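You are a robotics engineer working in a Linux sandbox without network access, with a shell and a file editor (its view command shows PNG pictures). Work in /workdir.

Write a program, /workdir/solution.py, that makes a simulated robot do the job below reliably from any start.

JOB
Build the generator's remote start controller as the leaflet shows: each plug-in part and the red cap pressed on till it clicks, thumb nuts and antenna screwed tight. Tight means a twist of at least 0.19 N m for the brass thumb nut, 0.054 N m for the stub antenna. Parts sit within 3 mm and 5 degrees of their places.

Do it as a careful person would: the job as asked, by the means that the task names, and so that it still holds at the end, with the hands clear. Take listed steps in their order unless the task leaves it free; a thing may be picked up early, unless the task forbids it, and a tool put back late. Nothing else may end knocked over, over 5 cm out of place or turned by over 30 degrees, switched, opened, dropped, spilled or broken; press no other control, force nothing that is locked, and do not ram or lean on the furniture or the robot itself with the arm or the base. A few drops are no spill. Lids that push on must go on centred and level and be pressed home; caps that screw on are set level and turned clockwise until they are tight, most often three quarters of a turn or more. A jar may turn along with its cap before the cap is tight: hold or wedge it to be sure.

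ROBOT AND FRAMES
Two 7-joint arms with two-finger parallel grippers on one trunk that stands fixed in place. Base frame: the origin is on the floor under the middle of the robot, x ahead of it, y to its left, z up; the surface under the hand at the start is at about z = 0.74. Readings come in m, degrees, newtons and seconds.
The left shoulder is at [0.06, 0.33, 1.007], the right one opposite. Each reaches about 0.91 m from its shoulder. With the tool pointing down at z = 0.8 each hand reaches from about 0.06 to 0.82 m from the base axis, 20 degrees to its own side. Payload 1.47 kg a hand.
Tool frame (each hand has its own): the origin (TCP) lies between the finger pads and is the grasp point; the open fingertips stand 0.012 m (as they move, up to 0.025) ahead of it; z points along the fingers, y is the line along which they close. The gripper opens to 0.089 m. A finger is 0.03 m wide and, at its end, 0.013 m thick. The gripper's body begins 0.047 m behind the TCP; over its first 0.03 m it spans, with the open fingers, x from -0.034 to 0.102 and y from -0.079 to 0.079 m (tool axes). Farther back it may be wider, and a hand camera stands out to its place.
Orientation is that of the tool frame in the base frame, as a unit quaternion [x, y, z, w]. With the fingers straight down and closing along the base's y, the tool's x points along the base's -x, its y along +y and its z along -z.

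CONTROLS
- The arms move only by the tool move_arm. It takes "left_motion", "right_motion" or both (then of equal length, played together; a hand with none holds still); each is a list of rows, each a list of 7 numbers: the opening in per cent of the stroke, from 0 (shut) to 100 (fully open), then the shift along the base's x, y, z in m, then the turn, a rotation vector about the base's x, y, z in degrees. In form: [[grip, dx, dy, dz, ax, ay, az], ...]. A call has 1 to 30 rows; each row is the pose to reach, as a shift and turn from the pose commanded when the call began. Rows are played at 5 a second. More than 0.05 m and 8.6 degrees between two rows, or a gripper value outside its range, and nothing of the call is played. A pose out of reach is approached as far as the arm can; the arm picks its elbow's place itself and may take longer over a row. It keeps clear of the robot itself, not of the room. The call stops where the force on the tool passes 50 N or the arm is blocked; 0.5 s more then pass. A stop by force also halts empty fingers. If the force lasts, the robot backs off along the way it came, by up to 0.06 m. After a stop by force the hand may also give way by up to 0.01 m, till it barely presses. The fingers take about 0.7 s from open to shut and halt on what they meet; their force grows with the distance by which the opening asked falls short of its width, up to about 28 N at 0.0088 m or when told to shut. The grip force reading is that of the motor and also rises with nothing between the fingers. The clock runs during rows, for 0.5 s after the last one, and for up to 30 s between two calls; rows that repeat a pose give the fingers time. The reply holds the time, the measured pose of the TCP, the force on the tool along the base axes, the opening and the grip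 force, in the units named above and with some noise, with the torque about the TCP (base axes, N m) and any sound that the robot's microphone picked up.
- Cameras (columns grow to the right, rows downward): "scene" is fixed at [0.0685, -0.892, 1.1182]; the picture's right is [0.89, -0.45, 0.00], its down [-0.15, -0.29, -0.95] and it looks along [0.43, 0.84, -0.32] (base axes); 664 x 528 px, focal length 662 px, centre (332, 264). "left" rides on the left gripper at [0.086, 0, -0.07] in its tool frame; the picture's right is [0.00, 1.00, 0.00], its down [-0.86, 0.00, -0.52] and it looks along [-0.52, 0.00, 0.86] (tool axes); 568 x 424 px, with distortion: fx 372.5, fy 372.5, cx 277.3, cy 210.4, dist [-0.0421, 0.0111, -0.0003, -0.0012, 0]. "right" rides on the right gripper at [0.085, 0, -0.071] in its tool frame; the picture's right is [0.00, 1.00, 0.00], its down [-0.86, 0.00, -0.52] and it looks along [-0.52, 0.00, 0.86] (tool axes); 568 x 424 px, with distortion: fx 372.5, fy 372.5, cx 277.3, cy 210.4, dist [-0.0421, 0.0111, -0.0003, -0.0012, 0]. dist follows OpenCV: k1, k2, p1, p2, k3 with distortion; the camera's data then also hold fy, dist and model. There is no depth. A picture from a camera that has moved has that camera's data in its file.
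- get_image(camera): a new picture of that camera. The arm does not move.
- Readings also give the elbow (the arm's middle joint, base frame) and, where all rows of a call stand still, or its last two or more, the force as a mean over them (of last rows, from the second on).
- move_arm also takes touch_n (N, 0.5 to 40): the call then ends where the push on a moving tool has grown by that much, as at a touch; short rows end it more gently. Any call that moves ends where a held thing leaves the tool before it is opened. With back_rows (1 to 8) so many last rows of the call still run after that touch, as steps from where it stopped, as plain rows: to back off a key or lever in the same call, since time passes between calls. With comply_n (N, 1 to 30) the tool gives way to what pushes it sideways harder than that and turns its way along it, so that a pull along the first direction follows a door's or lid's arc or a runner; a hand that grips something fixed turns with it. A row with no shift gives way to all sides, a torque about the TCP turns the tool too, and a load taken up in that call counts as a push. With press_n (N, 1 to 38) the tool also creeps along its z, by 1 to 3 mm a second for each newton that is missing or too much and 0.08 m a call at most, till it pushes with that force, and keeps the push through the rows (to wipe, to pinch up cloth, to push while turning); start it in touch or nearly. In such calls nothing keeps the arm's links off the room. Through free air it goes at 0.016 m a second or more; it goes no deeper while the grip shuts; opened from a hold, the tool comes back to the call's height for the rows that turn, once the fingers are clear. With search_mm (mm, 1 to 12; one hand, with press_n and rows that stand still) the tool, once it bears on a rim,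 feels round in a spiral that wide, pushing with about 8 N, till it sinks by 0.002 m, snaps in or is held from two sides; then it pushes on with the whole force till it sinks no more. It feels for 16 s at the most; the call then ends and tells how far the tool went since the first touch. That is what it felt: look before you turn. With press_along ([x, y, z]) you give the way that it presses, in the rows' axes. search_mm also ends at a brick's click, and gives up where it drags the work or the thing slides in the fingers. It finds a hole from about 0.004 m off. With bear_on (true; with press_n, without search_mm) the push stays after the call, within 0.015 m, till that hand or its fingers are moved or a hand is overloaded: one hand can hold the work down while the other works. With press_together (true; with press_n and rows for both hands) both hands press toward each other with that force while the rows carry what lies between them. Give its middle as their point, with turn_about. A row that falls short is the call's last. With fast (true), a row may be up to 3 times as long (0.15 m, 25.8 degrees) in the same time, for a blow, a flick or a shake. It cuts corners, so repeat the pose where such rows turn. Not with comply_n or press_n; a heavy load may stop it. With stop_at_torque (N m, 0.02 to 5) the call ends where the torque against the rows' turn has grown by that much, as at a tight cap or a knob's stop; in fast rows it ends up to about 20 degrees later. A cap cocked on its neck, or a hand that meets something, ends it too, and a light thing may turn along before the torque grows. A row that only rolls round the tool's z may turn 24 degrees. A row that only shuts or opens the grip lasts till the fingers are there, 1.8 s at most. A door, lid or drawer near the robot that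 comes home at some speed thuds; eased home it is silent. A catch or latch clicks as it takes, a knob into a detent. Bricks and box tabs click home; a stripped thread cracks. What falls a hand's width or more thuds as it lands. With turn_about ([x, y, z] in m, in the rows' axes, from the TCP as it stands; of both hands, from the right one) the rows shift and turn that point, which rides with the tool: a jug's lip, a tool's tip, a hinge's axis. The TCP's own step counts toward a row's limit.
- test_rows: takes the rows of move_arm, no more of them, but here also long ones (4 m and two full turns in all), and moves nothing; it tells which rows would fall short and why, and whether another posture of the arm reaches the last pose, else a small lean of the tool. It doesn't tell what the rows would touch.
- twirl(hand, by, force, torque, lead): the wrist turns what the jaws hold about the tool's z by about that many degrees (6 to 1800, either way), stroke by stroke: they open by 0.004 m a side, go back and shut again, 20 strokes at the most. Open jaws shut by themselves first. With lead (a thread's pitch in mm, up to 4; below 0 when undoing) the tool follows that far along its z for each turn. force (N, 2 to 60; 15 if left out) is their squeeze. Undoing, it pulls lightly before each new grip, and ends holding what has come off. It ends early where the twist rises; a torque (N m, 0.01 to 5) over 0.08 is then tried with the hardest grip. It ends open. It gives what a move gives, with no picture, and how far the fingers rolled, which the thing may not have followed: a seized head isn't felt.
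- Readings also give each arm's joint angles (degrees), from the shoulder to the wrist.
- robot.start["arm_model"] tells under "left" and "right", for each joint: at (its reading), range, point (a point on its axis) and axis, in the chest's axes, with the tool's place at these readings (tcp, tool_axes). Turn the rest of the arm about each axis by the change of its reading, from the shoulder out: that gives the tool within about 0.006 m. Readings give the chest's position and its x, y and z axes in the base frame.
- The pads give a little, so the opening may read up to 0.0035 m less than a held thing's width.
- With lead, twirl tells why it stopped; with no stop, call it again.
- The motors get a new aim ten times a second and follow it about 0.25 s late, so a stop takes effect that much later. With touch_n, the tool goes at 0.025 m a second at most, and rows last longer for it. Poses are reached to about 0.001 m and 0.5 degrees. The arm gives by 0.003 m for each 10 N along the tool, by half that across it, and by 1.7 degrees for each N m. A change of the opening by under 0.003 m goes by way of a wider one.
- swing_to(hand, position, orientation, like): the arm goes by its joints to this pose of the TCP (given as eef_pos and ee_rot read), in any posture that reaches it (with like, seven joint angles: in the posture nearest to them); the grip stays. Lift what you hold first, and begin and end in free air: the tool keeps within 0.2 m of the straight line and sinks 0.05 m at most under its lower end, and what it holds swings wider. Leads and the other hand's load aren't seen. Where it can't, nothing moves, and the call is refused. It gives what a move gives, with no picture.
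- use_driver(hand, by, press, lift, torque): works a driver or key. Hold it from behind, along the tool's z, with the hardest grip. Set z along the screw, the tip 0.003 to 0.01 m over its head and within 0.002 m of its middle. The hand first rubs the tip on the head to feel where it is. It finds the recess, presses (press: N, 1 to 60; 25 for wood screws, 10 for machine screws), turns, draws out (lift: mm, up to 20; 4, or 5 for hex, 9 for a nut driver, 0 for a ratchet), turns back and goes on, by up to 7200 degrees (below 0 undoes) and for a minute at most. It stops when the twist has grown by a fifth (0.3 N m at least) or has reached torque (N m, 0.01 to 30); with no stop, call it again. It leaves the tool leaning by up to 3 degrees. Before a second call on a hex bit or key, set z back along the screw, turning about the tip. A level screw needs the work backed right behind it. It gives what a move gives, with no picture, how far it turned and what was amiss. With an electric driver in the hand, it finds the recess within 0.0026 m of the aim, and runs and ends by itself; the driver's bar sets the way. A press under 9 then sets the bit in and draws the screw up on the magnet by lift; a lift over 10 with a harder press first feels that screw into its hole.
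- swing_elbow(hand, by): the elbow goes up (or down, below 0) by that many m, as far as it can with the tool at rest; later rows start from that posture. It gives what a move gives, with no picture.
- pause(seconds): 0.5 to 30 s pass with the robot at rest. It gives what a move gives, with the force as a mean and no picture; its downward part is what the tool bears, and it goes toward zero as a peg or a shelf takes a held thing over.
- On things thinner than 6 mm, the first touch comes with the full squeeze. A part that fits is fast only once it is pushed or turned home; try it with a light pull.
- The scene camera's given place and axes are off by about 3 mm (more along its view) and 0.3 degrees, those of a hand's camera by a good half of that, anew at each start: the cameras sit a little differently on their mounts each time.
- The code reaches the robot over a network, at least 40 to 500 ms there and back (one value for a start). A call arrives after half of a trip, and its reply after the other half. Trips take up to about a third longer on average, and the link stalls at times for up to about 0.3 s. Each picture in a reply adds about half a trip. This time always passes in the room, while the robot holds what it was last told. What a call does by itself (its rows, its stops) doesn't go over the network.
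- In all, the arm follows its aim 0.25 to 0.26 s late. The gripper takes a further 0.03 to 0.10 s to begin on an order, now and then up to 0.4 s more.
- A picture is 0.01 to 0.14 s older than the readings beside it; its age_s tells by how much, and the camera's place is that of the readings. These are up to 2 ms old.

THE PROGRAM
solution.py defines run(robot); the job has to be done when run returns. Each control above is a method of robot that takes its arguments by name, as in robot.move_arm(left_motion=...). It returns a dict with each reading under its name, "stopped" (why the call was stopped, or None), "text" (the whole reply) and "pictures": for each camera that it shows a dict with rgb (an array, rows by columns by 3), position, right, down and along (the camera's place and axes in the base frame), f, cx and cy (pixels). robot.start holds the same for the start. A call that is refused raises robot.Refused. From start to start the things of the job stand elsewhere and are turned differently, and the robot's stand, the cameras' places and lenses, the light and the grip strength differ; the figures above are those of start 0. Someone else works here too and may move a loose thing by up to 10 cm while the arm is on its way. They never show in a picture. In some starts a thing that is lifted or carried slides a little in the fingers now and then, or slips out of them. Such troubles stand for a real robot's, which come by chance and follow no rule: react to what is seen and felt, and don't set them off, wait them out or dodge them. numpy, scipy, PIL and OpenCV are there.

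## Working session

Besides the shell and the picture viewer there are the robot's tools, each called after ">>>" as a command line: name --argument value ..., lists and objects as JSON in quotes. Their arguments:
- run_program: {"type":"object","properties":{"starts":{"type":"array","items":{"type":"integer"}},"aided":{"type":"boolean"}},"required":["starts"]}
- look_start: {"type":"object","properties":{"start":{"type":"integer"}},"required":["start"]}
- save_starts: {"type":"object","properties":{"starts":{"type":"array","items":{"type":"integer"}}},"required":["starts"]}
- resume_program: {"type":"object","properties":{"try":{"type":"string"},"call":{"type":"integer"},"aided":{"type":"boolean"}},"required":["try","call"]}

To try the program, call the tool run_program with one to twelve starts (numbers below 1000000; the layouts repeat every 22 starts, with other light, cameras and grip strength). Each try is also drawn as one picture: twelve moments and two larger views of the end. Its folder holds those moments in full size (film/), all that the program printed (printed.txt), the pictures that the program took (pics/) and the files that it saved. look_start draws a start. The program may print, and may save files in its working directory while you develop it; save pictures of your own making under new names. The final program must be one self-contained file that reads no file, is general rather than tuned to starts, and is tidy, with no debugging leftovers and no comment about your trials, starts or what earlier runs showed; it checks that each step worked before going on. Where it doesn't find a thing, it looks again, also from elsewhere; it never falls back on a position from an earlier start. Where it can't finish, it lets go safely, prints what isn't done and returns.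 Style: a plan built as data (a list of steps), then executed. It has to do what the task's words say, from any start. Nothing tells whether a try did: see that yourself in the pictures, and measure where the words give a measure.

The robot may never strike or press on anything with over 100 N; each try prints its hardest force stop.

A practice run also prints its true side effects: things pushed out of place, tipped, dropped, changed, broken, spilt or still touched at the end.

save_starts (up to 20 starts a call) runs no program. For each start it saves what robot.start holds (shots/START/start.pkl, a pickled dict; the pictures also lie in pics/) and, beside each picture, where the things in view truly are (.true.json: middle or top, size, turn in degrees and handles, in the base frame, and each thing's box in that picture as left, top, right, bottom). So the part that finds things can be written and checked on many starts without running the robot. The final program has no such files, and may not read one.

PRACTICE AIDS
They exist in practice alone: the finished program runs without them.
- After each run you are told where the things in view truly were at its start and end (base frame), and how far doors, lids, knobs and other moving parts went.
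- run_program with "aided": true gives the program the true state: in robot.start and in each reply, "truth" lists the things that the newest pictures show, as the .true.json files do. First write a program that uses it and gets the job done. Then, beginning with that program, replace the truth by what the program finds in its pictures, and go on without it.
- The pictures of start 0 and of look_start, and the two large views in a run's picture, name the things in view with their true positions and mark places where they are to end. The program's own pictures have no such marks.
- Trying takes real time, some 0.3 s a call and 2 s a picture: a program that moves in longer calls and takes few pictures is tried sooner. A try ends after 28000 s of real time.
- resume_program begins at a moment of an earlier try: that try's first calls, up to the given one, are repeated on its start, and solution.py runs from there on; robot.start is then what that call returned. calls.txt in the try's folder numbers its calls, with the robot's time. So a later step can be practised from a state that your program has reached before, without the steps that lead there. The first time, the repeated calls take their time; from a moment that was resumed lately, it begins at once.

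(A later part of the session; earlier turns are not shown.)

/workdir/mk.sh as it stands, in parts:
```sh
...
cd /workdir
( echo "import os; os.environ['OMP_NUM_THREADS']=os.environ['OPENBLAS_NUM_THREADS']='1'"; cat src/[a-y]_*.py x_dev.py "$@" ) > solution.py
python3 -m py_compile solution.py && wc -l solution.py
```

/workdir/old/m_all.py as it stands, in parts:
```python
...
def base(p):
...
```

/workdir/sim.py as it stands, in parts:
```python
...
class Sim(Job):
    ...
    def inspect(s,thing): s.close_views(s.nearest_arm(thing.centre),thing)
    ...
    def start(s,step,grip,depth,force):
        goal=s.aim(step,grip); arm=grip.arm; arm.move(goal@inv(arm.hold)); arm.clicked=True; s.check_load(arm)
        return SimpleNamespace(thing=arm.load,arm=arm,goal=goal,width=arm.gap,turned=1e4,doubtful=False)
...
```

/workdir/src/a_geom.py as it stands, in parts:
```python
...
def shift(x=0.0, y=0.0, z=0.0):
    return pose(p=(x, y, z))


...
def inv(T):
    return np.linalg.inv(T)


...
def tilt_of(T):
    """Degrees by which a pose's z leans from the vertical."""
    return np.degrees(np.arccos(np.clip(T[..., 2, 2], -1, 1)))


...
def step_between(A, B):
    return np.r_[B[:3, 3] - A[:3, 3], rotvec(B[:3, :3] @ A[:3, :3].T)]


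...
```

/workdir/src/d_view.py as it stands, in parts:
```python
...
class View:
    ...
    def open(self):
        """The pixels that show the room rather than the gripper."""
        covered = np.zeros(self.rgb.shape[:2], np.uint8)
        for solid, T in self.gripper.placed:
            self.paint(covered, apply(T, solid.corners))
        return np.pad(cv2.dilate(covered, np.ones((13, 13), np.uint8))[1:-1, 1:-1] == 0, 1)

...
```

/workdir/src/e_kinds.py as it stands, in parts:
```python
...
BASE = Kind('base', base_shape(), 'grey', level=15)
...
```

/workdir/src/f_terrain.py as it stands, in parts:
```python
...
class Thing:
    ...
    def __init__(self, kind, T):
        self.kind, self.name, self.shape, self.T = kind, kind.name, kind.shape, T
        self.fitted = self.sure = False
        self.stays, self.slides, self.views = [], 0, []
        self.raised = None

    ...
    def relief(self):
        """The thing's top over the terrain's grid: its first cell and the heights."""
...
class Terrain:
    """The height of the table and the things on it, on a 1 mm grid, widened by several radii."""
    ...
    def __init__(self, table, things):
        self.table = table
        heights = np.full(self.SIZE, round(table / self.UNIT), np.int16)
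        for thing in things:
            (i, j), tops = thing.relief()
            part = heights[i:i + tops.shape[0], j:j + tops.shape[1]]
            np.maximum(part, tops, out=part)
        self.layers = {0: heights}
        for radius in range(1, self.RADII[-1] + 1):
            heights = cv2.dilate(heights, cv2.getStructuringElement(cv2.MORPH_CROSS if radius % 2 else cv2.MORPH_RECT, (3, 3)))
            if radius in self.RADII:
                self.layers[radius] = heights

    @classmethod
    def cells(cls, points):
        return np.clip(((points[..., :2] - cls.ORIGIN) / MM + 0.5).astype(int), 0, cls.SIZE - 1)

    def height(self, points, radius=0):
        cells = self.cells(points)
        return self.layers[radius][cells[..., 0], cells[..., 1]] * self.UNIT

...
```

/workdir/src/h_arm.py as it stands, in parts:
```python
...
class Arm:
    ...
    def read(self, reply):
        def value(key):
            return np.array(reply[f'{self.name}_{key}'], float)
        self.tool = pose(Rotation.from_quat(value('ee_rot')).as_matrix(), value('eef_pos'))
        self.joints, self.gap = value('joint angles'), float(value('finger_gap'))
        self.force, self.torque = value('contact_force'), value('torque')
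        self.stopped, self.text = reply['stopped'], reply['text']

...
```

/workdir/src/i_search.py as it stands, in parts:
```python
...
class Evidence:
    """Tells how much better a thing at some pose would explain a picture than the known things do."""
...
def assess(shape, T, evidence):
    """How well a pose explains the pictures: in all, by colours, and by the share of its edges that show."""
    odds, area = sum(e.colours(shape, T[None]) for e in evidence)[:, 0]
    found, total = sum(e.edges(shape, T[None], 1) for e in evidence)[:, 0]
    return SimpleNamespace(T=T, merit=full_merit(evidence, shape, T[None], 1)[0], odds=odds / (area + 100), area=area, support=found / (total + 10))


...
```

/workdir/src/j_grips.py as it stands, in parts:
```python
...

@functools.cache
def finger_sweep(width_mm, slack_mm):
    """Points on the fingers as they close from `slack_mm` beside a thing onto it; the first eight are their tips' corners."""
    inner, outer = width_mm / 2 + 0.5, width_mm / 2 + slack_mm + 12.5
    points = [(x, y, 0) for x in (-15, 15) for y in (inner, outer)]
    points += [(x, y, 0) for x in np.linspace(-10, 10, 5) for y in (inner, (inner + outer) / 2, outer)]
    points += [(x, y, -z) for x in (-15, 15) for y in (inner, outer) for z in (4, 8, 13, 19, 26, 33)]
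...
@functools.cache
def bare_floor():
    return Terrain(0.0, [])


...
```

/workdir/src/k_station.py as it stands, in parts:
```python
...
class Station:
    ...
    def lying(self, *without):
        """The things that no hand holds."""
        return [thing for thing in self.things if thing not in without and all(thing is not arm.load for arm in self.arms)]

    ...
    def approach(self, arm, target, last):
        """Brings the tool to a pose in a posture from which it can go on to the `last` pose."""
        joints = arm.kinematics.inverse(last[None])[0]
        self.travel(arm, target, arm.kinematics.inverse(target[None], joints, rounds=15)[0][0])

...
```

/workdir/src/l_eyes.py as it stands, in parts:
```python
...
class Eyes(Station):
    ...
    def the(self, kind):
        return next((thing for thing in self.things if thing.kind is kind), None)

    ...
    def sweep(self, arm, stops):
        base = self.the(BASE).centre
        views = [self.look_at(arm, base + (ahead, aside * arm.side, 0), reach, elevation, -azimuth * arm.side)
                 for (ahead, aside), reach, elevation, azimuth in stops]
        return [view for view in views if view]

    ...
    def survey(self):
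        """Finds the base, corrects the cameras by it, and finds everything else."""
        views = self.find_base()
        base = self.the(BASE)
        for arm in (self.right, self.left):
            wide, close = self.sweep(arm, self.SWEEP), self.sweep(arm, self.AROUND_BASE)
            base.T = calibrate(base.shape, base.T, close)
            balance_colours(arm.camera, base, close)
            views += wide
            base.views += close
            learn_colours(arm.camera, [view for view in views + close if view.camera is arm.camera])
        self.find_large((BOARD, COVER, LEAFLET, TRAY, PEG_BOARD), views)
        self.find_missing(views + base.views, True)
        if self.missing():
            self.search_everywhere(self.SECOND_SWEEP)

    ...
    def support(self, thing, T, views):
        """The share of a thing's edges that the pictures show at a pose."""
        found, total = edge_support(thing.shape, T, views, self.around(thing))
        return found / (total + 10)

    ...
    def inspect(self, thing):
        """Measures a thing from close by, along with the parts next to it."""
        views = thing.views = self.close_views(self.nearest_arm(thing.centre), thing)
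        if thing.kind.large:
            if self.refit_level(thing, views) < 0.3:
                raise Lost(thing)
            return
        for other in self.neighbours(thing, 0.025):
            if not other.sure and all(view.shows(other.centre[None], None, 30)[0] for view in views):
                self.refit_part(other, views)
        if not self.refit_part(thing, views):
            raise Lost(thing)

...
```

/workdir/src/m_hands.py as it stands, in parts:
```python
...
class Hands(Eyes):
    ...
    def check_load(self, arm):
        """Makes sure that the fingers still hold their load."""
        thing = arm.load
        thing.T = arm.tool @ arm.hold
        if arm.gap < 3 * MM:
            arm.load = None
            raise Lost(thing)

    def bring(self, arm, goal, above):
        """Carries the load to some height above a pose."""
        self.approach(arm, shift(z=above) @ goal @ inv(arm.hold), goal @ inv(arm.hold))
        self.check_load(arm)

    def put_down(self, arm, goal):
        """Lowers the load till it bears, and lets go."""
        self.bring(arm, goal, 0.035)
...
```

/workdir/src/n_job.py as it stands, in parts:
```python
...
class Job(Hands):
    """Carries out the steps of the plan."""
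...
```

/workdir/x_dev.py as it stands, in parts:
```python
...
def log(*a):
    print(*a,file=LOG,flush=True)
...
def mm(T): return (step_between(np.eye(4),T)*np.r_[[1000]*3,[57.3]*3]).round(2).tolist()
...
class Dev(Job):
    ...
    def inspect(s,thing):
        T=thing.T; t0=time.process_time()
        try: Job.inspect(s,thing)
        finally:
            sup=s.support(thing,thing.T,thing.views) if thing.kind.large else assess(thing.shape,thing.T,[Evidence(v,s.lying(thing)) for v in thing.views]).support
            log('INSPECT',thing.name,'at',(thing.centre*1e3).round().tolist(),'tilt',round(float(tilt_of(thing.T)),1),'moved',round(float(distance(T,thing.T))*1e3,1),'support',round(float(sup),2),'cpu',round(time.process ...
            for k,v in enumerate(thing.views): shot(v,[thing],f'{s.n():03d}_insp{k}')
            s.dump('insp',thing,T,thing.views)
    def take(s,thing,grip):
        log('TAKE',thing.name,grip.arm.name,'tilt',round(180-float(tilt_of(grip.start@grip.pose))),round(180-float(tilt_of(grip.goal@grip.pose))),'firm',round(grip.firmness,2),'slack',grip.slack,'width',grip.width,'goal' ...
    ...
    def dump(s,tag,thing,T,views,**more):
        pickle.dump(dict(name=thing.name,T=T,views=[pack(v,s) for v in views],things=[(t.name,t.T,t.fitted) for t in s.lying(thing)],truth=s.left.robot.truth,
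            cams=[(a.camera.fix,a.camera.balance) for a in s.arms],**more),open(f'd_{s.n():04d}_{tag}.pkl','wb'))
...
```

```bash
cd /workdir; sort -k2 -n mem.txt | tail -4; wc -l mem.txt; cat src/i_search.py
```

```text
17:16 2644
17:14 2647
17:15 2659
17:18 2672
391 mem.txt

# ---------------------------------------------------------------- colours

# material: its lit colour, how much its brightness varies, how often it is shaded, how much white shine it shows
MATERIALS = {
    'table': ((112, 88, 69), 0.12, 0.15, 17), 'wood': ((174, 152, 123), 0.12, 0.15, 14), 'slot': ((78, 66, 51), 0.3, 0.1, 8),
    'grey': ((132, 134, 143), 0.12, 0.4, 16), 'metal': ((131, 132, 136), 0.26, 0.45, 35), 'cream': ((160, 150, 136), 0.3, 0.9, 45),
    'black': ((20, 18, 17), 0.4, 1.0, 30), 'hole': ((45, 42, 40), 0.3, 0.5, 21), 'paper': ((165, 160, 150), 0.15, 0.4, 14),
    'pcb': ((38, 89, 58), 0.12, 0.9, 34), 'brass': ((112, 81, 21), 0.3, 0.25, 20), 'yellow': ((180, 148, 18), 0.16, 0.4, 45),
    'green': ((50, 138, 72), 0.13, 0.7, 35), 'red': ((190, 40, 34), 0.12, 0.85, 40), 'blue': ((45, 85, 167), 0.13, 0.7, 35),
    'orange': ((167, 73, 16), 0.17, 0.85, 33),
}
MATERIAL_INDEX = {name: i for i, name in enumerate([*MATERIALS, 'any'])} | {'print': len(MATERIALS)}
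LEVELS = 48
CELL = 4 * MM
GRID = np.stack(np.meshgrid(np.arange(0.1, 1.2, CELL), np.arange(-0.8, 0.8, CELL), [0], indexing='ij'), -1)[:, :, 0]


def colour_bins(rgb):
    levels = (np.sqrt(np.clip(rgb, 0, 255) / 256) * LEVELS).astype(np.int32)
    return levels @ np.array([LEVELS ** 2, LEVELS, 1], np.int32)


def colour_density(bins, blur):
    counts = np.bincount(bins.ravel(), minlength=LEVELS ** 3).reshape([LEVELS] * 3)
    return ndimage.gaussian_filter((counts / bins.size).astype(np.float32), blur).ravel()


def material_colours(colour, spread, shade, shine, count):
    """Colours that a material shows: lit or shaded, with some white shine, and blurred into the table at its edges."""
    rng = np.random.default_rng(0)
    light = np.exp(spread * rng.normal(size=(count, 1)) + 0.04 * rng.normal(size=(count, 3)))
    light *= np.where(rng.random((count, 1)) < shade, rng.uniform(0.25, 1, (count, 1)), 1)
    rgb = light * colour + shine * rng.exponential(size=(count, 1))
    table = np.multiply(MATERIALS['table'][0], rng.uniform(0.4, 1.1, (count, 1)))
    return rgb + np.maximum(rng.uniform(-2.5, 0.4, (count, 1)), 0) * (table - rgb) + rng.normal(0, 1.5, (count, 3))


def material_densities(balance):
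    """How likely each colour is on each material, for a camera with the given colour gains."""
    tables = [colour_density(colour_bins(material_colours(*look, 150000) * balance), 0.6) for look in MATERIALS.values()]
    return np.log(np.array(tables + [0 * tables[0]], np.float32) + 1e-7)


def learn_colours(camera, views):
    """Sets what a camera expects of each material and of the room at large."""
    bins = np.concatenate([view.bins[::2, ::2][view.open[::2, ::2]] for view in views])
    camera.materials = material_densities(camera.balance)
    camera.room = np.logaddexp(camera.materials[MATERIAL_INDEX['table']] - 0.5, np.log(colour_density(bins, 3) + 3e-6)).astype(np.float32)


def balance_colours(camera, thing, views):
    """Takes a camera's colour gains from the grey and wooden tops of a thing."""
    skin, gains = thing.shape.skin, []
    for view, material in itertools.product(views, ('grey', 'wood')):
        points = apply(thing.T, skin.points[(skin.materials == material) & (unit(skin.areas)[:, 2] > 0.9)])
        rgb = sample(view.rgb, view.project(points[view.shows(points)])[None])[0].astype(float)
        gains.append(np.log(np.where(rgb.max(1, keepdims=True) < 252, rgb + 0.5, np.nan) / MATERIALS[material][0]))
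    gains = np.vstack(gains)
    brightness = np.nan_to_num(gains.mean(1), nan=1)
    camera.balance = np.exp(np.median(brightness) + np.nanmedian(gains - brightness[:, None], 0))


class Evidence:
    """Tells how much better a thing at some pose would explain a picture than the known things do."""

    def __init__(self, view, known=(), in_hand=False):
        self.view, self.to_camera, self.fields = view, inv(view.place), {}
        placed = [(solid, thing.T) for thing in known for solid in thing.shape.solids if solid.material in MATERIALS] + view.gripper.placed
        self.depths = np.where(view.open | in_hand, view.depths([pair for pair in placed if not pair[0].flat]) + 1.5 * MM, 0).ravel()
        explained, covered = view.camera.room[view.bins], {}
        for solid, T in placed:
            view.paint(covered.setdefault(solid.material, np.zeros_like(view.bins, np.uint8)), apply(T, solid.corners))
        for material, mask in covered.items():
            mask = cv2.dilate(mask, np.ones((5, 5), np.uint8)) > 0
            explained[mask] = np.maximum(explained[mask], view.camera.materials[MATERIAL_INDEX[material], view.bins[mask]])
        self.explained = explained.ravel()

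    def find(self, local):
        """Where points in the camera's frame are in the picture, the numbers of those pixels, and whether they show."""
        uv = self.view.pixels(local)
        u, v = (np.clip(uv[..., k] + 0.5, 0, size - 1).astype(np.int32) for k, size in enumerate(self.view.size))
        pixel = v * self.view.size[0] + u
        return uv, pixel, local[..., 2] < self.depths[pixel]

    def odds(self, local, materials):
        """The log odds for materials at points in the camera's frame, and whether the picture shows them."""
        _, pixel, shown = self.find(local)
        camera, bins = self.view.camera, self.view.bins.ravel()[pixel]
        likelihood = camera.materials[materials, bins]
        odds = np.maximum(likelihood - self.explained[pixel], np.minimum(likelihood - camera.room[bins], 0))
        return np.clip(odds, -2.5, 5), shown & (materials != MATERIAL_INDEX['any'])

    def seen_from(self, shape, poses):
        """The poses in the camera's frame, and along which of the SIGHTS each is seen."""
        local = (self.to_camera @ poses).astype(np.float32)
        return local, np.argmin(np.einsum('nji,nj->ni', local[:, :3, :3], apply(local, shape.middle)) @ SIGHTS.T, 1)

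    def colours(self, shape, poses):
        """For each pose: the log odds summed over the area that shows (mm2), and that area."""
        looks, (local, sight) = shape.looks, self.seen_from(shape, poses)
        odds, shown = self.odds(apply(local, looks.points[sight]), looks.materials[sight])
        areas = looks.areas[sight] * shown
        return np.stack([np.sum(areas * odds, 1), areas.sum(1)])

    def edges(self, shape, poses, blur):
        """For each pose: the length (mm) of its edges that the picture confirms within `blur` pixels, and that it should show."""
        if blur not in self.fields:
            self.fields[blur] = cv2.GaussianBlur(self.view.edge_field(), None, blur) * (2.5 * blur)
        lines, (local, sight) = shape.lines, self.seen_from(shape, poses)
        points, spans = apply(local, lines.points[sight]), lines.spans[sight] @ local[:, :3, :3].transpose(0, 2, 1)
        uv, _, shown = self.find(points)
        x, y = (spans[..., k] * points[..., 2] - points[..., k] * spans[..., 2] for k in (0, 1))
        field = sample(self.fields[blur], uv)
        found = np.clip((field[..., 0] * (y * y - x * x) - field[..., 1] * 2 * x * y) / (x * x + y * y + 1e-20), -0.3, 1)
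        lengths = lines.lengths[sight] * shown
        return np.stack([np.sum(lengths * found, 1), lengths.sum(1)])


def colour_merit(evidence, shape, poses):
    return sum(e.colours(shape, poses)[0] for e in evidence)


def full_merit(evidence, shape, poses, blur):
    """How well each pose explains the pictures, by colours and by edges."""
    found, total = sum(e.edges(shape, poses, blur) for e in evidence)
    return colour_merit(evidence, shape, poses) + 14 * (found - 0.25 * total)


def sightings(evidence, material, heights, searched, size, count):
    """The places over the GRID's `searched` cells, at one of some heights, that show a material in patches of a size."""
    points = np.array([GRID + np.asarray(height)[..., None] * Z for height in heights])
    wider, merits = ndimage.binary_dilation(searched, iterations=14), np.zeros(points.shape[:3], np.float32)
    for layer, merit in zip(points, merits):
        total = seen = 0
        for e in evidence:
            odds, shown = e.odds(apply(e.to_camera, layer[wider]).astype(np.float32), MATERIAL_INDEX[material])
            total, seen = total + np.maximum(odds, 0) * shown, seen + shown
        merit[wider] = total / (seen + 0.7)
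        merit[:] = cv2.GaussianBlur(merit, None, size / CELL / 3) - 0.8 * cv2.GaussianBlur(merit, None, size / CELL)
    reach = 2 * round(size / CELL / 2) + 1
    peaks = np.flatnonzero((merits == ndimage.maximum_filter(merits, (2 * len(points), reach, reach))) & (merits > 0.08) & searched)
    return points.reshape(-1, 3)[peaks[np.argsort(-merits.ravel()[peaks])[:count]]]


def distinct(kind, poses, scores, count, apart):
    """The best poses that differ from each other by a share of the thing's size."""
    shape, order, kept = kind.shape, np.argsort(-scores), []
    marks = shape.middle + shape.radius * np.array([Z, -Z] if kind.round else [X, -X, Z])
    places = apply(poses[order], marks)
    alive = np.ones(len(order), bool)
    while alive.any() and len(kept) < count:
        kept.append(order[alive.argmax()])
        for twin in poses[kept[-1]] @ kind.symmetries[:1 if kind.round else None]:
            alive &= np.linalg.norm(places - apply(twin, marks), axis=2).max(1) > apart * shape.radius
    return poses[kept]


def climb(shape, poses, rate, spread, settle=lambda poses: poses, rounds=8, tries=16, axes=np.eye(3)):
    """Improves each pose by random steps along and about some axes, which get smaller."""
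    rng = np.random.default_rng(0)
    centre = shift(*shape.middle)
    for size in np.geomspace(1, 0.15, rounds):
        steps = rng.normal(size=(len(poses), tries, 6)) * spread * size @ np.kron(np.eye(2), axes.T)
        steps[:, 0] = 0
        trials = settle((nudge((poses @ centre)[:, None], steps) @ inv(centre)).reshape(-1, 4, 4))
        scores = rate(trials).reshape(len(poses), tries)
        poses = trials[scores.argmax(1) + tries * np.arange(len(poses))]
    return poses, scores.max(1)


def assess(shape, T, evidence):
    """How well a pose explains the pictures: in all, by colours, and by the share of its edges that show."""
    odds, area = sum(e.colours(shape, T[None]) for e in evidence)[:, 0]
    found, total = sum(e.edges(shape, T[None], 1) for e in evidence)[:, 0]
    return SimpleNamespace(T=T, merit=full_merit(evidence, shape, T[None], 1)[0], odds=odds / (area + 100), area=area, support=found / (total + 10))


def plausible(fit, support=0.25):
    """Whether enough of a fit's edges show: the less its colours speak for it, the more must."""
    return fit.support > support + 0.35 * max(0.5 - fit.odds, 0)


def overhead(views, height):
    """The pictures laid flat on the GRID at a height and blended, and which cells they show."""
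    total = weight = 0
    for view in views:
        uv = view.project(GRID + height * Z)
        shown = sample(view.open.astype(np.float32), uv)[..., None] / np.sum((GRID + height * Z - view.eye) ** 2, 2, keepdims=True) ** 2
        total, weight = total + shown * sample(cv2.blur(view.rgb, (3, 3)), uv) / view.camera.balance, weight + shown
    return (total / np.maximum(weight, 1e-6)).astype(np.float32), weight[..., 0] > 0


def top_view(kind, yaw):
    """How a large thing looks at its level, in the GRID's cells, and where its origin lies in that."""
    solids = [s for s in kind.shape.solids if s.material in MATERIALS and s.corners[:, 2].min() < kind.level + 0.02]
    outlines = [apply(turn(Z, yaw), s.corners)[:, :2] / CELL for s in solids]
    low, high = np.floor(np.vstack(outlines).min(0)) - 4, np.ceil(np.vstack(outlines).max(0)) + 4
    picture = np.full((*(3 * (high - low)).astype(int), 3), MATERIALS['table'][0], np.float32)
    for solid, outline in sorted(zip(solids, outlines), key=lambda pair: pair[0].corners[:, 2].max()):
        cv2.fillConvexPoly(picture, cv2.convexHull((3 * (outline - low)[:, ::-1] + 1.5).astype(np.int32)), MATERIALS[solid.material][0])
    return cv2.resize(picture, None, fx=1 / 3, fy=1 / 3, interpolation=cv2.INTER_AREA), -low * CELL


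def outline_matches(kind, views, table, searched):
    """Rough poses at which the GRID's `searched` cells look like a large thing from above."""
    mosaic, shown = overhead(views, table + kind.level)
    mosaic[~(shown & searched)] = MATERIALS['table'][0]
    poses, scores = [], []
    for yaw in range(0, 360, 5) if kind is BOARD else range(-130, -49, 4):
        picture, origin = top_view(kind, yaw)
        picture -= picture.mean((0, 1))
        match = np.maximum(cv2.matchTemplate(mosaic, picture, cv2.TM_CCORR), 0) / np.sum(picture ** 2)
        mean, square = (cv2.blur(image, picture.shape[1::-1], anchor=(0, 0))[:len(match), :match.shape[1]] for image in (mosaic, mosaic ** 2))
        merit = match * np.minimum(match, 0.5) / np.sqrt((square - mean ** 2).sum(2) + 10) * picture.std()
        cell = np.unravel_index(merit.argmax(), merit.shape)
        poses.append(pose(rot(Z, yaw), GRID[cell] + np.r_[origin, table]))
        scores.append(merit.max())
    return distinct(kind, np.array(poses), np.array(scores), 4, 0.05)


def locate_large(kind, evidence, table, searched):
    """The level pose of a large thing that fits the pictures best, and the share of its edges that are seen there."""
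    def rate(trials):
        return colour_merit(evidence, kind.shape, trials)

    views = [e.view for e in evidence]
    if kind is COVER:
        points = sightings(evidence, kind.key, [table + kind.key_point[2]], searched, 0.04, 4)
        poses = np.array([shift(*point) @ turn(Z, yaw) @ shift(*-kind.key_point) for point in points for yaw in range(0, 360, 6)])
        if not len(poses):
            return None, 0
        poses = distinct(kind, poses, rate(poses), 4, 0.3)
    else:
        poses = outline_matches(kind, views, table, searched)
    climbed = climb(kind.shape, poses, rate, np.r_[12 * MM, 12 * MM, 0, 0, 0, 0.08], rounds=10)
    poses = [*distinct(kind, *climbed, 2, 0.05), *poses]
    views = sorted(views, key=lambda view: -view.shows(apply(poses[0], kind.shape.edges.points[::10])).sum())[:4]
    for reaches, kept in (((20, 14, 8, 4) if kind is LEAFLET else (8, 6, 4), 2), ((3, 3, 2), 1)):
        poses = [fit_edges(kind.shape, T, views, reaches, sigma=LEVEL) for T in poses]
        supports = [found / (total + 100) for found, total in (edge_support(kind.shape, T, views) for T in poses)]
        poses = [poses[k] for k in np.argsort(supports)[::-1][:kept]]
    return poses[0], max(supports)


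def firm_ground(table, things):
    """The terrain without the loose parts."""
    return Terrain(table, [thing for thing in things if thing.fitted or thing.kind.large and thing.kind is not LEAFLET])


def locate_part(kind, point, evidence, terrain, others, thorough=True):
    """The best pose of a small part near a point: at rest on the terrain, or else leaning on it or on the `others`."""
    shape, views = kind.shape, [e.view for e in evidence]
    feet = np.vstack([shape.corners, shape.edges.points[::8]])

    def settle(poses, floating=False):
        points, middles = apply(poses, feet), apply(poses, shape.middle)[:, None]
        sink = (terrain.height(points - 1.5 * MM * unit(points - middles)) - points[..., 2]).max(1)
        poses[:, 2, 3] += np.maximum(sink - 2 * MM, 0) if floating else sink
        return poses

    def placed(orientations, points):
        return np.array([shift(*point) @ T @ shift(*-kind.key_point) for T in orientations for point in points])

    def search(poses, count, spread, floating):
        scores = full_merit(evidence, shape, settle(poses, floating), 3)
        for blur, size, kept, apart in ((3, 1, count, 0.4), (1, 0.3, count // 2, 0.15)):
            poses, scores = climb(shape, distinct(kind, poses, scores, kept, apart), lambda trials: full_merit(evidence, shape, trials, blur),
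                                  size * spread, lambda trials: settle(trials, floating), 10 if floating else 6)
        poses = [*distinct(kind, poses, scores, 3, 0.1)]
        poses += [fit_edges(shape, T, views, (2, 2, 2), others, NEAR if floating else RESTING) for T in poses]
        return max((assess(shape, T, evidence) for T in poses), key=lambda fit: fit.merit)

    yaws = [turn(Z, yaw) for yaw in range(0, 360, 15)]
    resting = [yaw @ rest for rest in kind.rests for yaw in (yaws[:1] if kind.round and abs(rest[2, 2]) > 0.99 else yaws)]
    offsets = [0 * X] + [radius * MM * heading(a) for radius, count in ((5, 6), (10, 10))[:1 + thorough] for a in np.arange(count) * 360 / count]
    at_rest = search(placed(resting, point + offsets), 24 if thorough else 10, np.r_[3 * MM, 3 * MM, 0, 0, 0, 0.15], False)
    if not thorough:
        return at_rest
    any_way, leaning = [pose(R) for R in Rotation.random(2000, 0).as_matrix()], at_rest
    for _ in range(2):
        poses = np.vstack([placed(any_way, [apply(leaning.T, kind.key_point)]), [leaning.T]])
        leaning = search(poses, 24, np.r_[[2.5 * MM] * 3, [0.15] * 3], True)
    props = others.depth(apply(leaning.T, feet)) > -3 * MM
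    doubt = 0.25 if props.any() else 0.7
    return leaning if leaning.merit - doubt * leaning.area > at_rest.merit else at_rest


def locate_held(shape, T, evidence, closing, upward):
    """The pose of a thing between the fingers: near T, unless it has clearly slid down or turned.

    `upward` is the way that was up when it was taken. Its place is well known that way, and badly seen along the line of sight."""
    def frame(z):
        x = unit(np.cross(closing, z))
        return np.array([x, closing, np.cross(x, closing)]).T

    def doubt(poses):
        aside, _, up = ((apply(poses, shape.middle) - middle) @ frame(Z) / MM).T
        return shape.radius / 0.018 * (10 * aside ** 2 + np.maximum(-15 * up, 75 * up) + 6 * angle_between(poses, T))

    middle = apply(T, shape.middle)
    poses = np.array([shift(*-drop * frame(Z)[:, 2]) @ T for drop in np.linspace(0, 0.01, 24)])
    for blur, size, kept in ((3, 3, 24), (3, 1.5, 12), (1, 0.7, 6)):
        poses, scores = climb(shape, poses[:kept], lambda trials: full_merit([evidence], shape, trials, blur) - doubt(trials),
                              size * np.array([MM, 0.15 * MM, MM, 0.002, 0.04, 0.002]), axes=frame(Z))
        poses = poses[np.argsort(-scores)]
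    sigma, axes = (1 * MM, 0.5 * MM, 0.12 * MM, 0.01, 0.03, 0.01), frame(upward + unit(evidence.view.eye - middle))
    fits = [assess(shape, fit_edges(shape, start, [evidence.view], reaches, None, sigma, axes=axes), [evidence])
            for start, reaches in ((T, (5, 4, 3, 2, 2)), (poses[0], (2, 2, 2)))]
    return max(fits, key=lambda fit: fit.merit - 4 * doubt(fit.T))


def evidence_for(point, evidence, others, count=4):
    """The pictures that show a point best: from close by and from different sides."""
    left, chosen = [e for e in evidence if e.view.shows(point[None], others, 20)[0]], []
    while left and len(chosen) < count:
        def cost(e):
            alike = sum(max(0, unit(e.view.eye - point) @ unit(c.view.eye - point) - 0.8) for c in chosen)
            return np.linalg.norm(e.view.eye - point) + alike
        chosen.append(left.pop(np.argmin([cost(e) for e in left])))
    return chosen


def hull_near(point, things, reach=0.07):
    """The opaque solids of the things around a point."""
    def near(solid, T):
        corners = apply(T, solid.corners)
        return np.all(corners.min(0) < point + reach) and np.all(corners.max(0) > point - (reach, reach, 0.02))
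    return Hull([(solid, thing.T) for thing in things for solid in thing.shape.opaque if near(solid, thing.T)])


def best_guesses(guesses, wanted, known, support):
    """The things of the wanted kinds that the best of some fits stand for, no two in one place."""
    found, missing = [], list(wanted)
    for kind, fit in sorted(guesses, key=lambda guess: -guess[1].merit * guess[1].support):
        thing = Thing(kind, fit.T)
        others = found + [other for other in known if not other.kind.large]
        if kind in missing and plausible(fit, support) and all(np.linalg.norm(thing.centre - other.centre) > 0.014 for other in others):
            found.append(thing)
            missing.remove(kind)
    return found


def find_parts(wanted, views, table, known, searched):
    """Looks in the GRID's `searched` cells for small parts of the wanted kinds; returns those it finds."""
    evidence, found = [Evidence(view, known) for view in views], []
    terrain = firm_ground(table, known)
    ground = ndimage.minimum_filter(terrain.height(GRID), 3)
    for key in dict.fromkeys(kind.key for kind in wanted):
        kinds, guesses = [kind for kind in wanted if kind.key == key], []
        for point in sightings(evidence, key, [ground + rise * MM for rise in (7, 17, 27)], searched, 0.025, len(kinds) + 6):
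            others = hull_near(point, known + found)
            near = evidence_for(point, evidence, others) or evidence_for(point + 0.015 * Z, evidence, others)
            for thorough in (False, True) if near else ():
                fits = [(kind, locate_part(kind, point, near, terrain, others, thorough)) for kind in dict.fromkeys(kinds)]
                guesses += fits
                if any(plausible(fit, 0.45) for _, fit in fits) or all(fit.odds < 0.3 for _, fit in fits):
                    break
            if ANTENNA not in kinds and len(best_guesses(guesses, kinds, known + found, 0.38)) == len(kinds):
                break
        found += best_guesses(guesses, kinds, known + found, 0.28)
    return found
```

```bash
cd /workdir; awk 'NR%8==0' mem.txt | tr '\n' ';'; echo; ls -ld --time-style=+%H:%M runs/02[4-8]_* | awk '{print $6,$7}' | tr '\n' ';'
```

```text
16:48 2413;16:56 2569;17:04 2569;17:12 2603;17:20 2329;17:28 1534;17:36 1176;17:44 728;17:52 732;18:00 363;18:08 349;18:16 351;18:24 517;18:32 646;18:40 850;18:48 1772;18:56 1775;19:04 1377;19:12 1482;19:20 1468;19:28 1505;19:36 780;19:44 332;19:52 1284;20:00 2509;20:08 2481;20:16 2533;20:24 2122;20:32 2199;20:40 2292;20:48 1905;20:56 1902;21:04 1938;21:12 1978;21:20 1537;21:28 724;21:36 757;21:44 354;21:52 216;22:00 305;22:08 766;22:16 526;22:24 233;22:32 233;22:40 233;22:48 775;22:56 334;23:04 359;
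18:10 runs/024_start0;19:01 runs/025_start140;19:31 runs/025_start143;19:29 runs/025_start144;19:37 runs/025_start145;19:49 runs/026_start140;21:27 runs/027_start146;21:40 runs/027_start147;21:25 runs/027_start148;20:17 runs/027_start149;21:16 runs/027_start150;20:46 runs/027_start151;22:01 runs/028_start149;
```

```bash
cd /workdir; cp -r src old/src_d; python3 - <<'EOF'
def sub(p,a,b,n=1):
    s=open(p).read(); assert s.count(a)>=1,(p,a); open(p,'w').write(s.replace(a,b))
sub('src/f_terrain.py',"self.stays, self.slides, self.views = [], 0, []","self.stays, self.slides = [], 0")
sub('src/f_terrain.py','''        self.table = table
        heights = np.full(self.SIZE, round(table / self.UNIT), np.int16)
        for thing in things:
            (i, j), tops = thing.relief()
            part = heights[i:i + tops.shape[0], j:j + tops.shape[1]]
            np.maximum(part, tops, out=part)
        self.layers = {0: heights}
        for radius in range(1, self.RADII[-1] + 1):
            heights = cv2.dilate(heights, cv2.getStructuringElement(cv2.MORPH_CROSS if radius % 2 else cv2.MORPH_RECT, (3, 3)))
            if radius in self.RADII:
                self.layers[radius] = heights
''','''        self.table, self.heights = table, np.full(self.SIZE, round(table / self.UNIT), np.int16)
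        for thing in things:
            (i, j), tops = thing.relief()
            part = self.heights[i:i + tops.shape[0], j:j + tops.shape[1]]
            np.maximum(part, tops, out=part)

    @functools.cached_property
    def layers(self):
        heights, layers = self.heights, {0: self.heights}
        for radius in range(1, self.RADII[-1] + 1):
            heights = cv2.dilate(heights, cv2.getStructuringElement(cv2.MORPH_CROSS if radius % 2 else cv2.MORPH_RECT, (3, 3)))
            if radius in self.RADII:
                layers[radius] = heights
        return layers
''')
sub('src/f_terrain.py',"return self.layers[radius][cells[..., 0], cells[..., 1]] * self.UNIT","return (self.layers[radius] if radius else self.heights)[cells[..., 0], cells[..., 1]] * self.UNIT")
s=open('src/f_terrain.py').read()
s+='''

class BareFloor(Terrain):
    """The plane z = 0."""
    SIZE = np.array([1, 1])


FLOOR = BareFloor(0.0, [])
'''
open('src/f_terrain.py','w').write(s)
sub('src/j_grips.py','''@functools.cache
def bare_floor():
    return Terrain(0.0, [])


''','')
sub('src/j_grips.py','bare_floor()','FLOOR')
sub('src/l_eyes.py','''        base = self.the(BASE)
        for arm in (self.right, self.left):''','''        base, closest = self.the(BASE), []
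        for arm in (self.right, self.left):''')
sub('src/l_eyes.py',"base.views += close","closest += close")
sub('src/l_eyes.py',"views + base.views","views + closest")
sub('src/l_eyes.py',"views = thing.views = self.close_views","views = self.close_views")
sub('src/m_hands.py','''        self.approach(arm, shift(z=above) @ goal @ inv(arm.hold), goal @ inv(arm.hold))
        self.check_load(arm)
''','''        try:
            self.approach(arm, shift(z=above) @ goal @ inv(arm.hold), goal @ inv(arm.hold))
        finally:
            self.check_load(arm)
''')
sub('x_dev.py','''        try: Job.inspect(s,thing)
        finally:
            sup=s.support(thing,thing.T,thing.views) if thing.kind.large else assess(thing.shape,thing.T,[Evidence(v,s.lying(thing)) for v in thing.views]).support
''','''        s.seen=None
        try: Job.inspect(s,thing)
        finally:
          if s.seen:
            sup=s.support(thing,thing.T,s.seen) if thing.kind.large else assess(thing.shape,thing.T,[Evidence(v,s.lying(thing)) for v in s.seen]).support
''')
sub('x_dev.py',"enumerate(thing.views)","enumerate(s.seen)")
sub('x_dev.py',"s.dump('insp',thing,T,thing.views)\n","""s.dump('insp',thing,T,s.seen)
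    def close_views(s,arm,thing):
        s.seen=Job.close_views(s,arm,thing); return s.seen
    def slide(s,thing,grip):
        d=step_between(thing.T@shift(*thing.shape.middle),grip.goal@shift(*thing.shape.middle))
        log('SLIDE',thing.name,grip.arm.name,'tilt',round(180-float(tilt_of(grip.start@grip.pose))),'firm',round(grip.firmness,2),'slack',grip.slack,'width',grip.width,'by',(d*np.r_[[1e3]*3,[57.3]*3]).round().tolist())
        Job.slide(s,thing,grip)
    def travel(s,arm,target,joints):
        try: Job.travel(s,arm,target,joints)
        except Trouble as e: log('TRAVEL',e,arm.name,mm(target),joints.round().tolist(),arm.joints.round().tolist()); raise
""")
EOF
grep -n "\.views\|bare_floor" src/*.py x_dev.py x_all.py sim.py dev.py; cat dev.py | head -40; ./mk.sh x_all.py; /usr/bin/time -f %MKB timeout 500 python3 sim.py 21 | cut -c1-300
```

```text
import json,glob,pickle,time,sys,os
os.environ['OMP_NUM_THREADS']=os.environ['OPENBLAS_NUM_THREADS']='1'
for _f in sorted(glob.glob('/workdir/src/[a-y]_*.py')): exec(compile(open(_f).read(),_f,'exec'))
cv2.setNumThreads(1)
from mont import mont
np.set_printoptions(precision=3,suppress=True,linewidth=170)
MOUNT0=pose(np.array([[0,1,0],[-0.8563,0,-0.5166],[-0.5166,0,0.8563]]).T,(0.086,0,-0.07))
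def load_view(f,cam,gap=89):
    p=json.load(open(f[:-4]+'.json')); p['rgb']=cv2.imread(f)[...,::-1]
    v=View(p,cam); v.name=f
    if 'scene' not in f:
        T=v.stated@inv(MOUNT0); v.gripper=Hull([(s,T) for s in fingers_shape(round(gap)).solids+knuckles(gap)])
    return v
def load_run(d,start=False):
    cams={h:Camera() for h in('left','right')}
    return [load_view(f,cams[f[:-4].split('_')[-1]]) for f in sorted(glob.glob(d+'/pics/*.png')) if 'scene' not in f and (start or '/000_' not in f)],cams
def truth(st):
    th={}
    for c in ['scene','left','right']:
        for t in json.load(open(f'/workdir/shots/{st%22}/pics/000_{c}.true.json'))['things']: th[(t['name'],tuple(t['centre']))]=t
    return list(th.values())
def showfix(c): return step_between(np.eye(4),c.fix)*np.r_[[1000]*3,[57.3]*3]
def ortho(view,T,xr,yr,z=0,res=0.25,grid=10):
    xs=np.arange(xr[0],xr[1],res); ys=np.arange(yr[1],yr[0],-res)
    P=np.stack(np.broadcast_arrays(xs[None],ys[:,None],z),-1)*MM
    uv=view.project(apply(T,P.reshape(-1,3))).reshape(len(ys),len(xs),2)
    im=cv2.remap(view.rgb,uv.astype(np.float32),None,cv2.INTER_CUBIC)[...,::-1].copy()
    if grid:
        for x in range(int(np.ceil(xr[0]/grid))*grid,xr[1],grid):
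            u=int((x-xr[0])/res)
            for y in range(int(np.ceil(yr[0]/grid))*grid,yr[1],grid):
                cv2.drawMarker(im,(u,int((yr[1]-y)/res)),(255,0,255),cv2.MARKER_CROSS,4)
                if x==0: cv2.putText(im,str(y),(2,int((yr[1]-y)/res)+4),0,0.35,(0,255,255))
            cv2.putText(im,str(x),(u-8,10),0,0.35,(0,255,255))
    return im
def overlay(view,items,scale=3,half=None,centre=None,gamma=0.8):
    im=view.rgb[...,::-1]; o=np.zeros(2)
    if half:
        c=view.project(apply(items[0][1],items[0][0].middle) if centre is None else centre); o=np.round(c-half)
        im=cv2.warpAffine(np.ascontiguousarray(im),np.array([[1,0,-o[0]],[0,1,-o[1]]]),(2*half,2*half))
2644 solution.pybash: /usr/bin/time: No such file or directory
```

```bash
cd /workdir; echo "import resource; print('maxrss',resource.getrusage(0).ru_maxrss//1024)" >> sim.py; (timeout 400 python3 sim.py 20 > /tmp/s1.txt 2>&1 &) ; timeout 400 python3 sim.py 21 > /tmp/s2.txt 2>&1; sleep 5; cut -c1-330 /tmp/s1.txt /tmp/s2.txt | head -30
```

```text
20 base [0.55 0.  ] takes 29 cpu 170
  0: nut0:r0/0 w25 f1.7 s6 ->(0.52,-0.33) nut36:l10/30 w25 f1.6 s6 ->(0.50,0.52) mod0:r0/0 w36 f1.7 s6 ->(0.60,-0.40) boa0:l0/0 w24 f1.2 s6 
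  4: SLIDE l0 w33 F0.2 s5 by -30,0,0 fus87:l62/25 w29 f0.6 s6 
  6: fus87:r33/33 w29 f0.5 s6 ->(0.52,-0.33) fus87:r62/25 w29 f0.8 s6 
maxrss 280
21 base [0.44 0.  ] takes 31 cpu 194
  0: nut0:r0/0 w25 f1.7 s6 ->(0.53,-0.33) cap0:l0/0 w38 f1.7 s6 ->(0.56,0.52) mod0:l0/0 w26 f1.7 s6 ->(0.38,0.52) boa0:l0/0 w24 f1.2 s6 
  7: blo180:r0/0 w30 f1.0 s6 ->(0.53,-0.33) blo173:r31/60 w15 f1.3 s6 ->(0.53,-0.33) blo90:r40/50 w15 f1.6 s6 ->(0.45,-0.33) blo0:r0/0 w30 f1.7 s6 
maxrss 362
```

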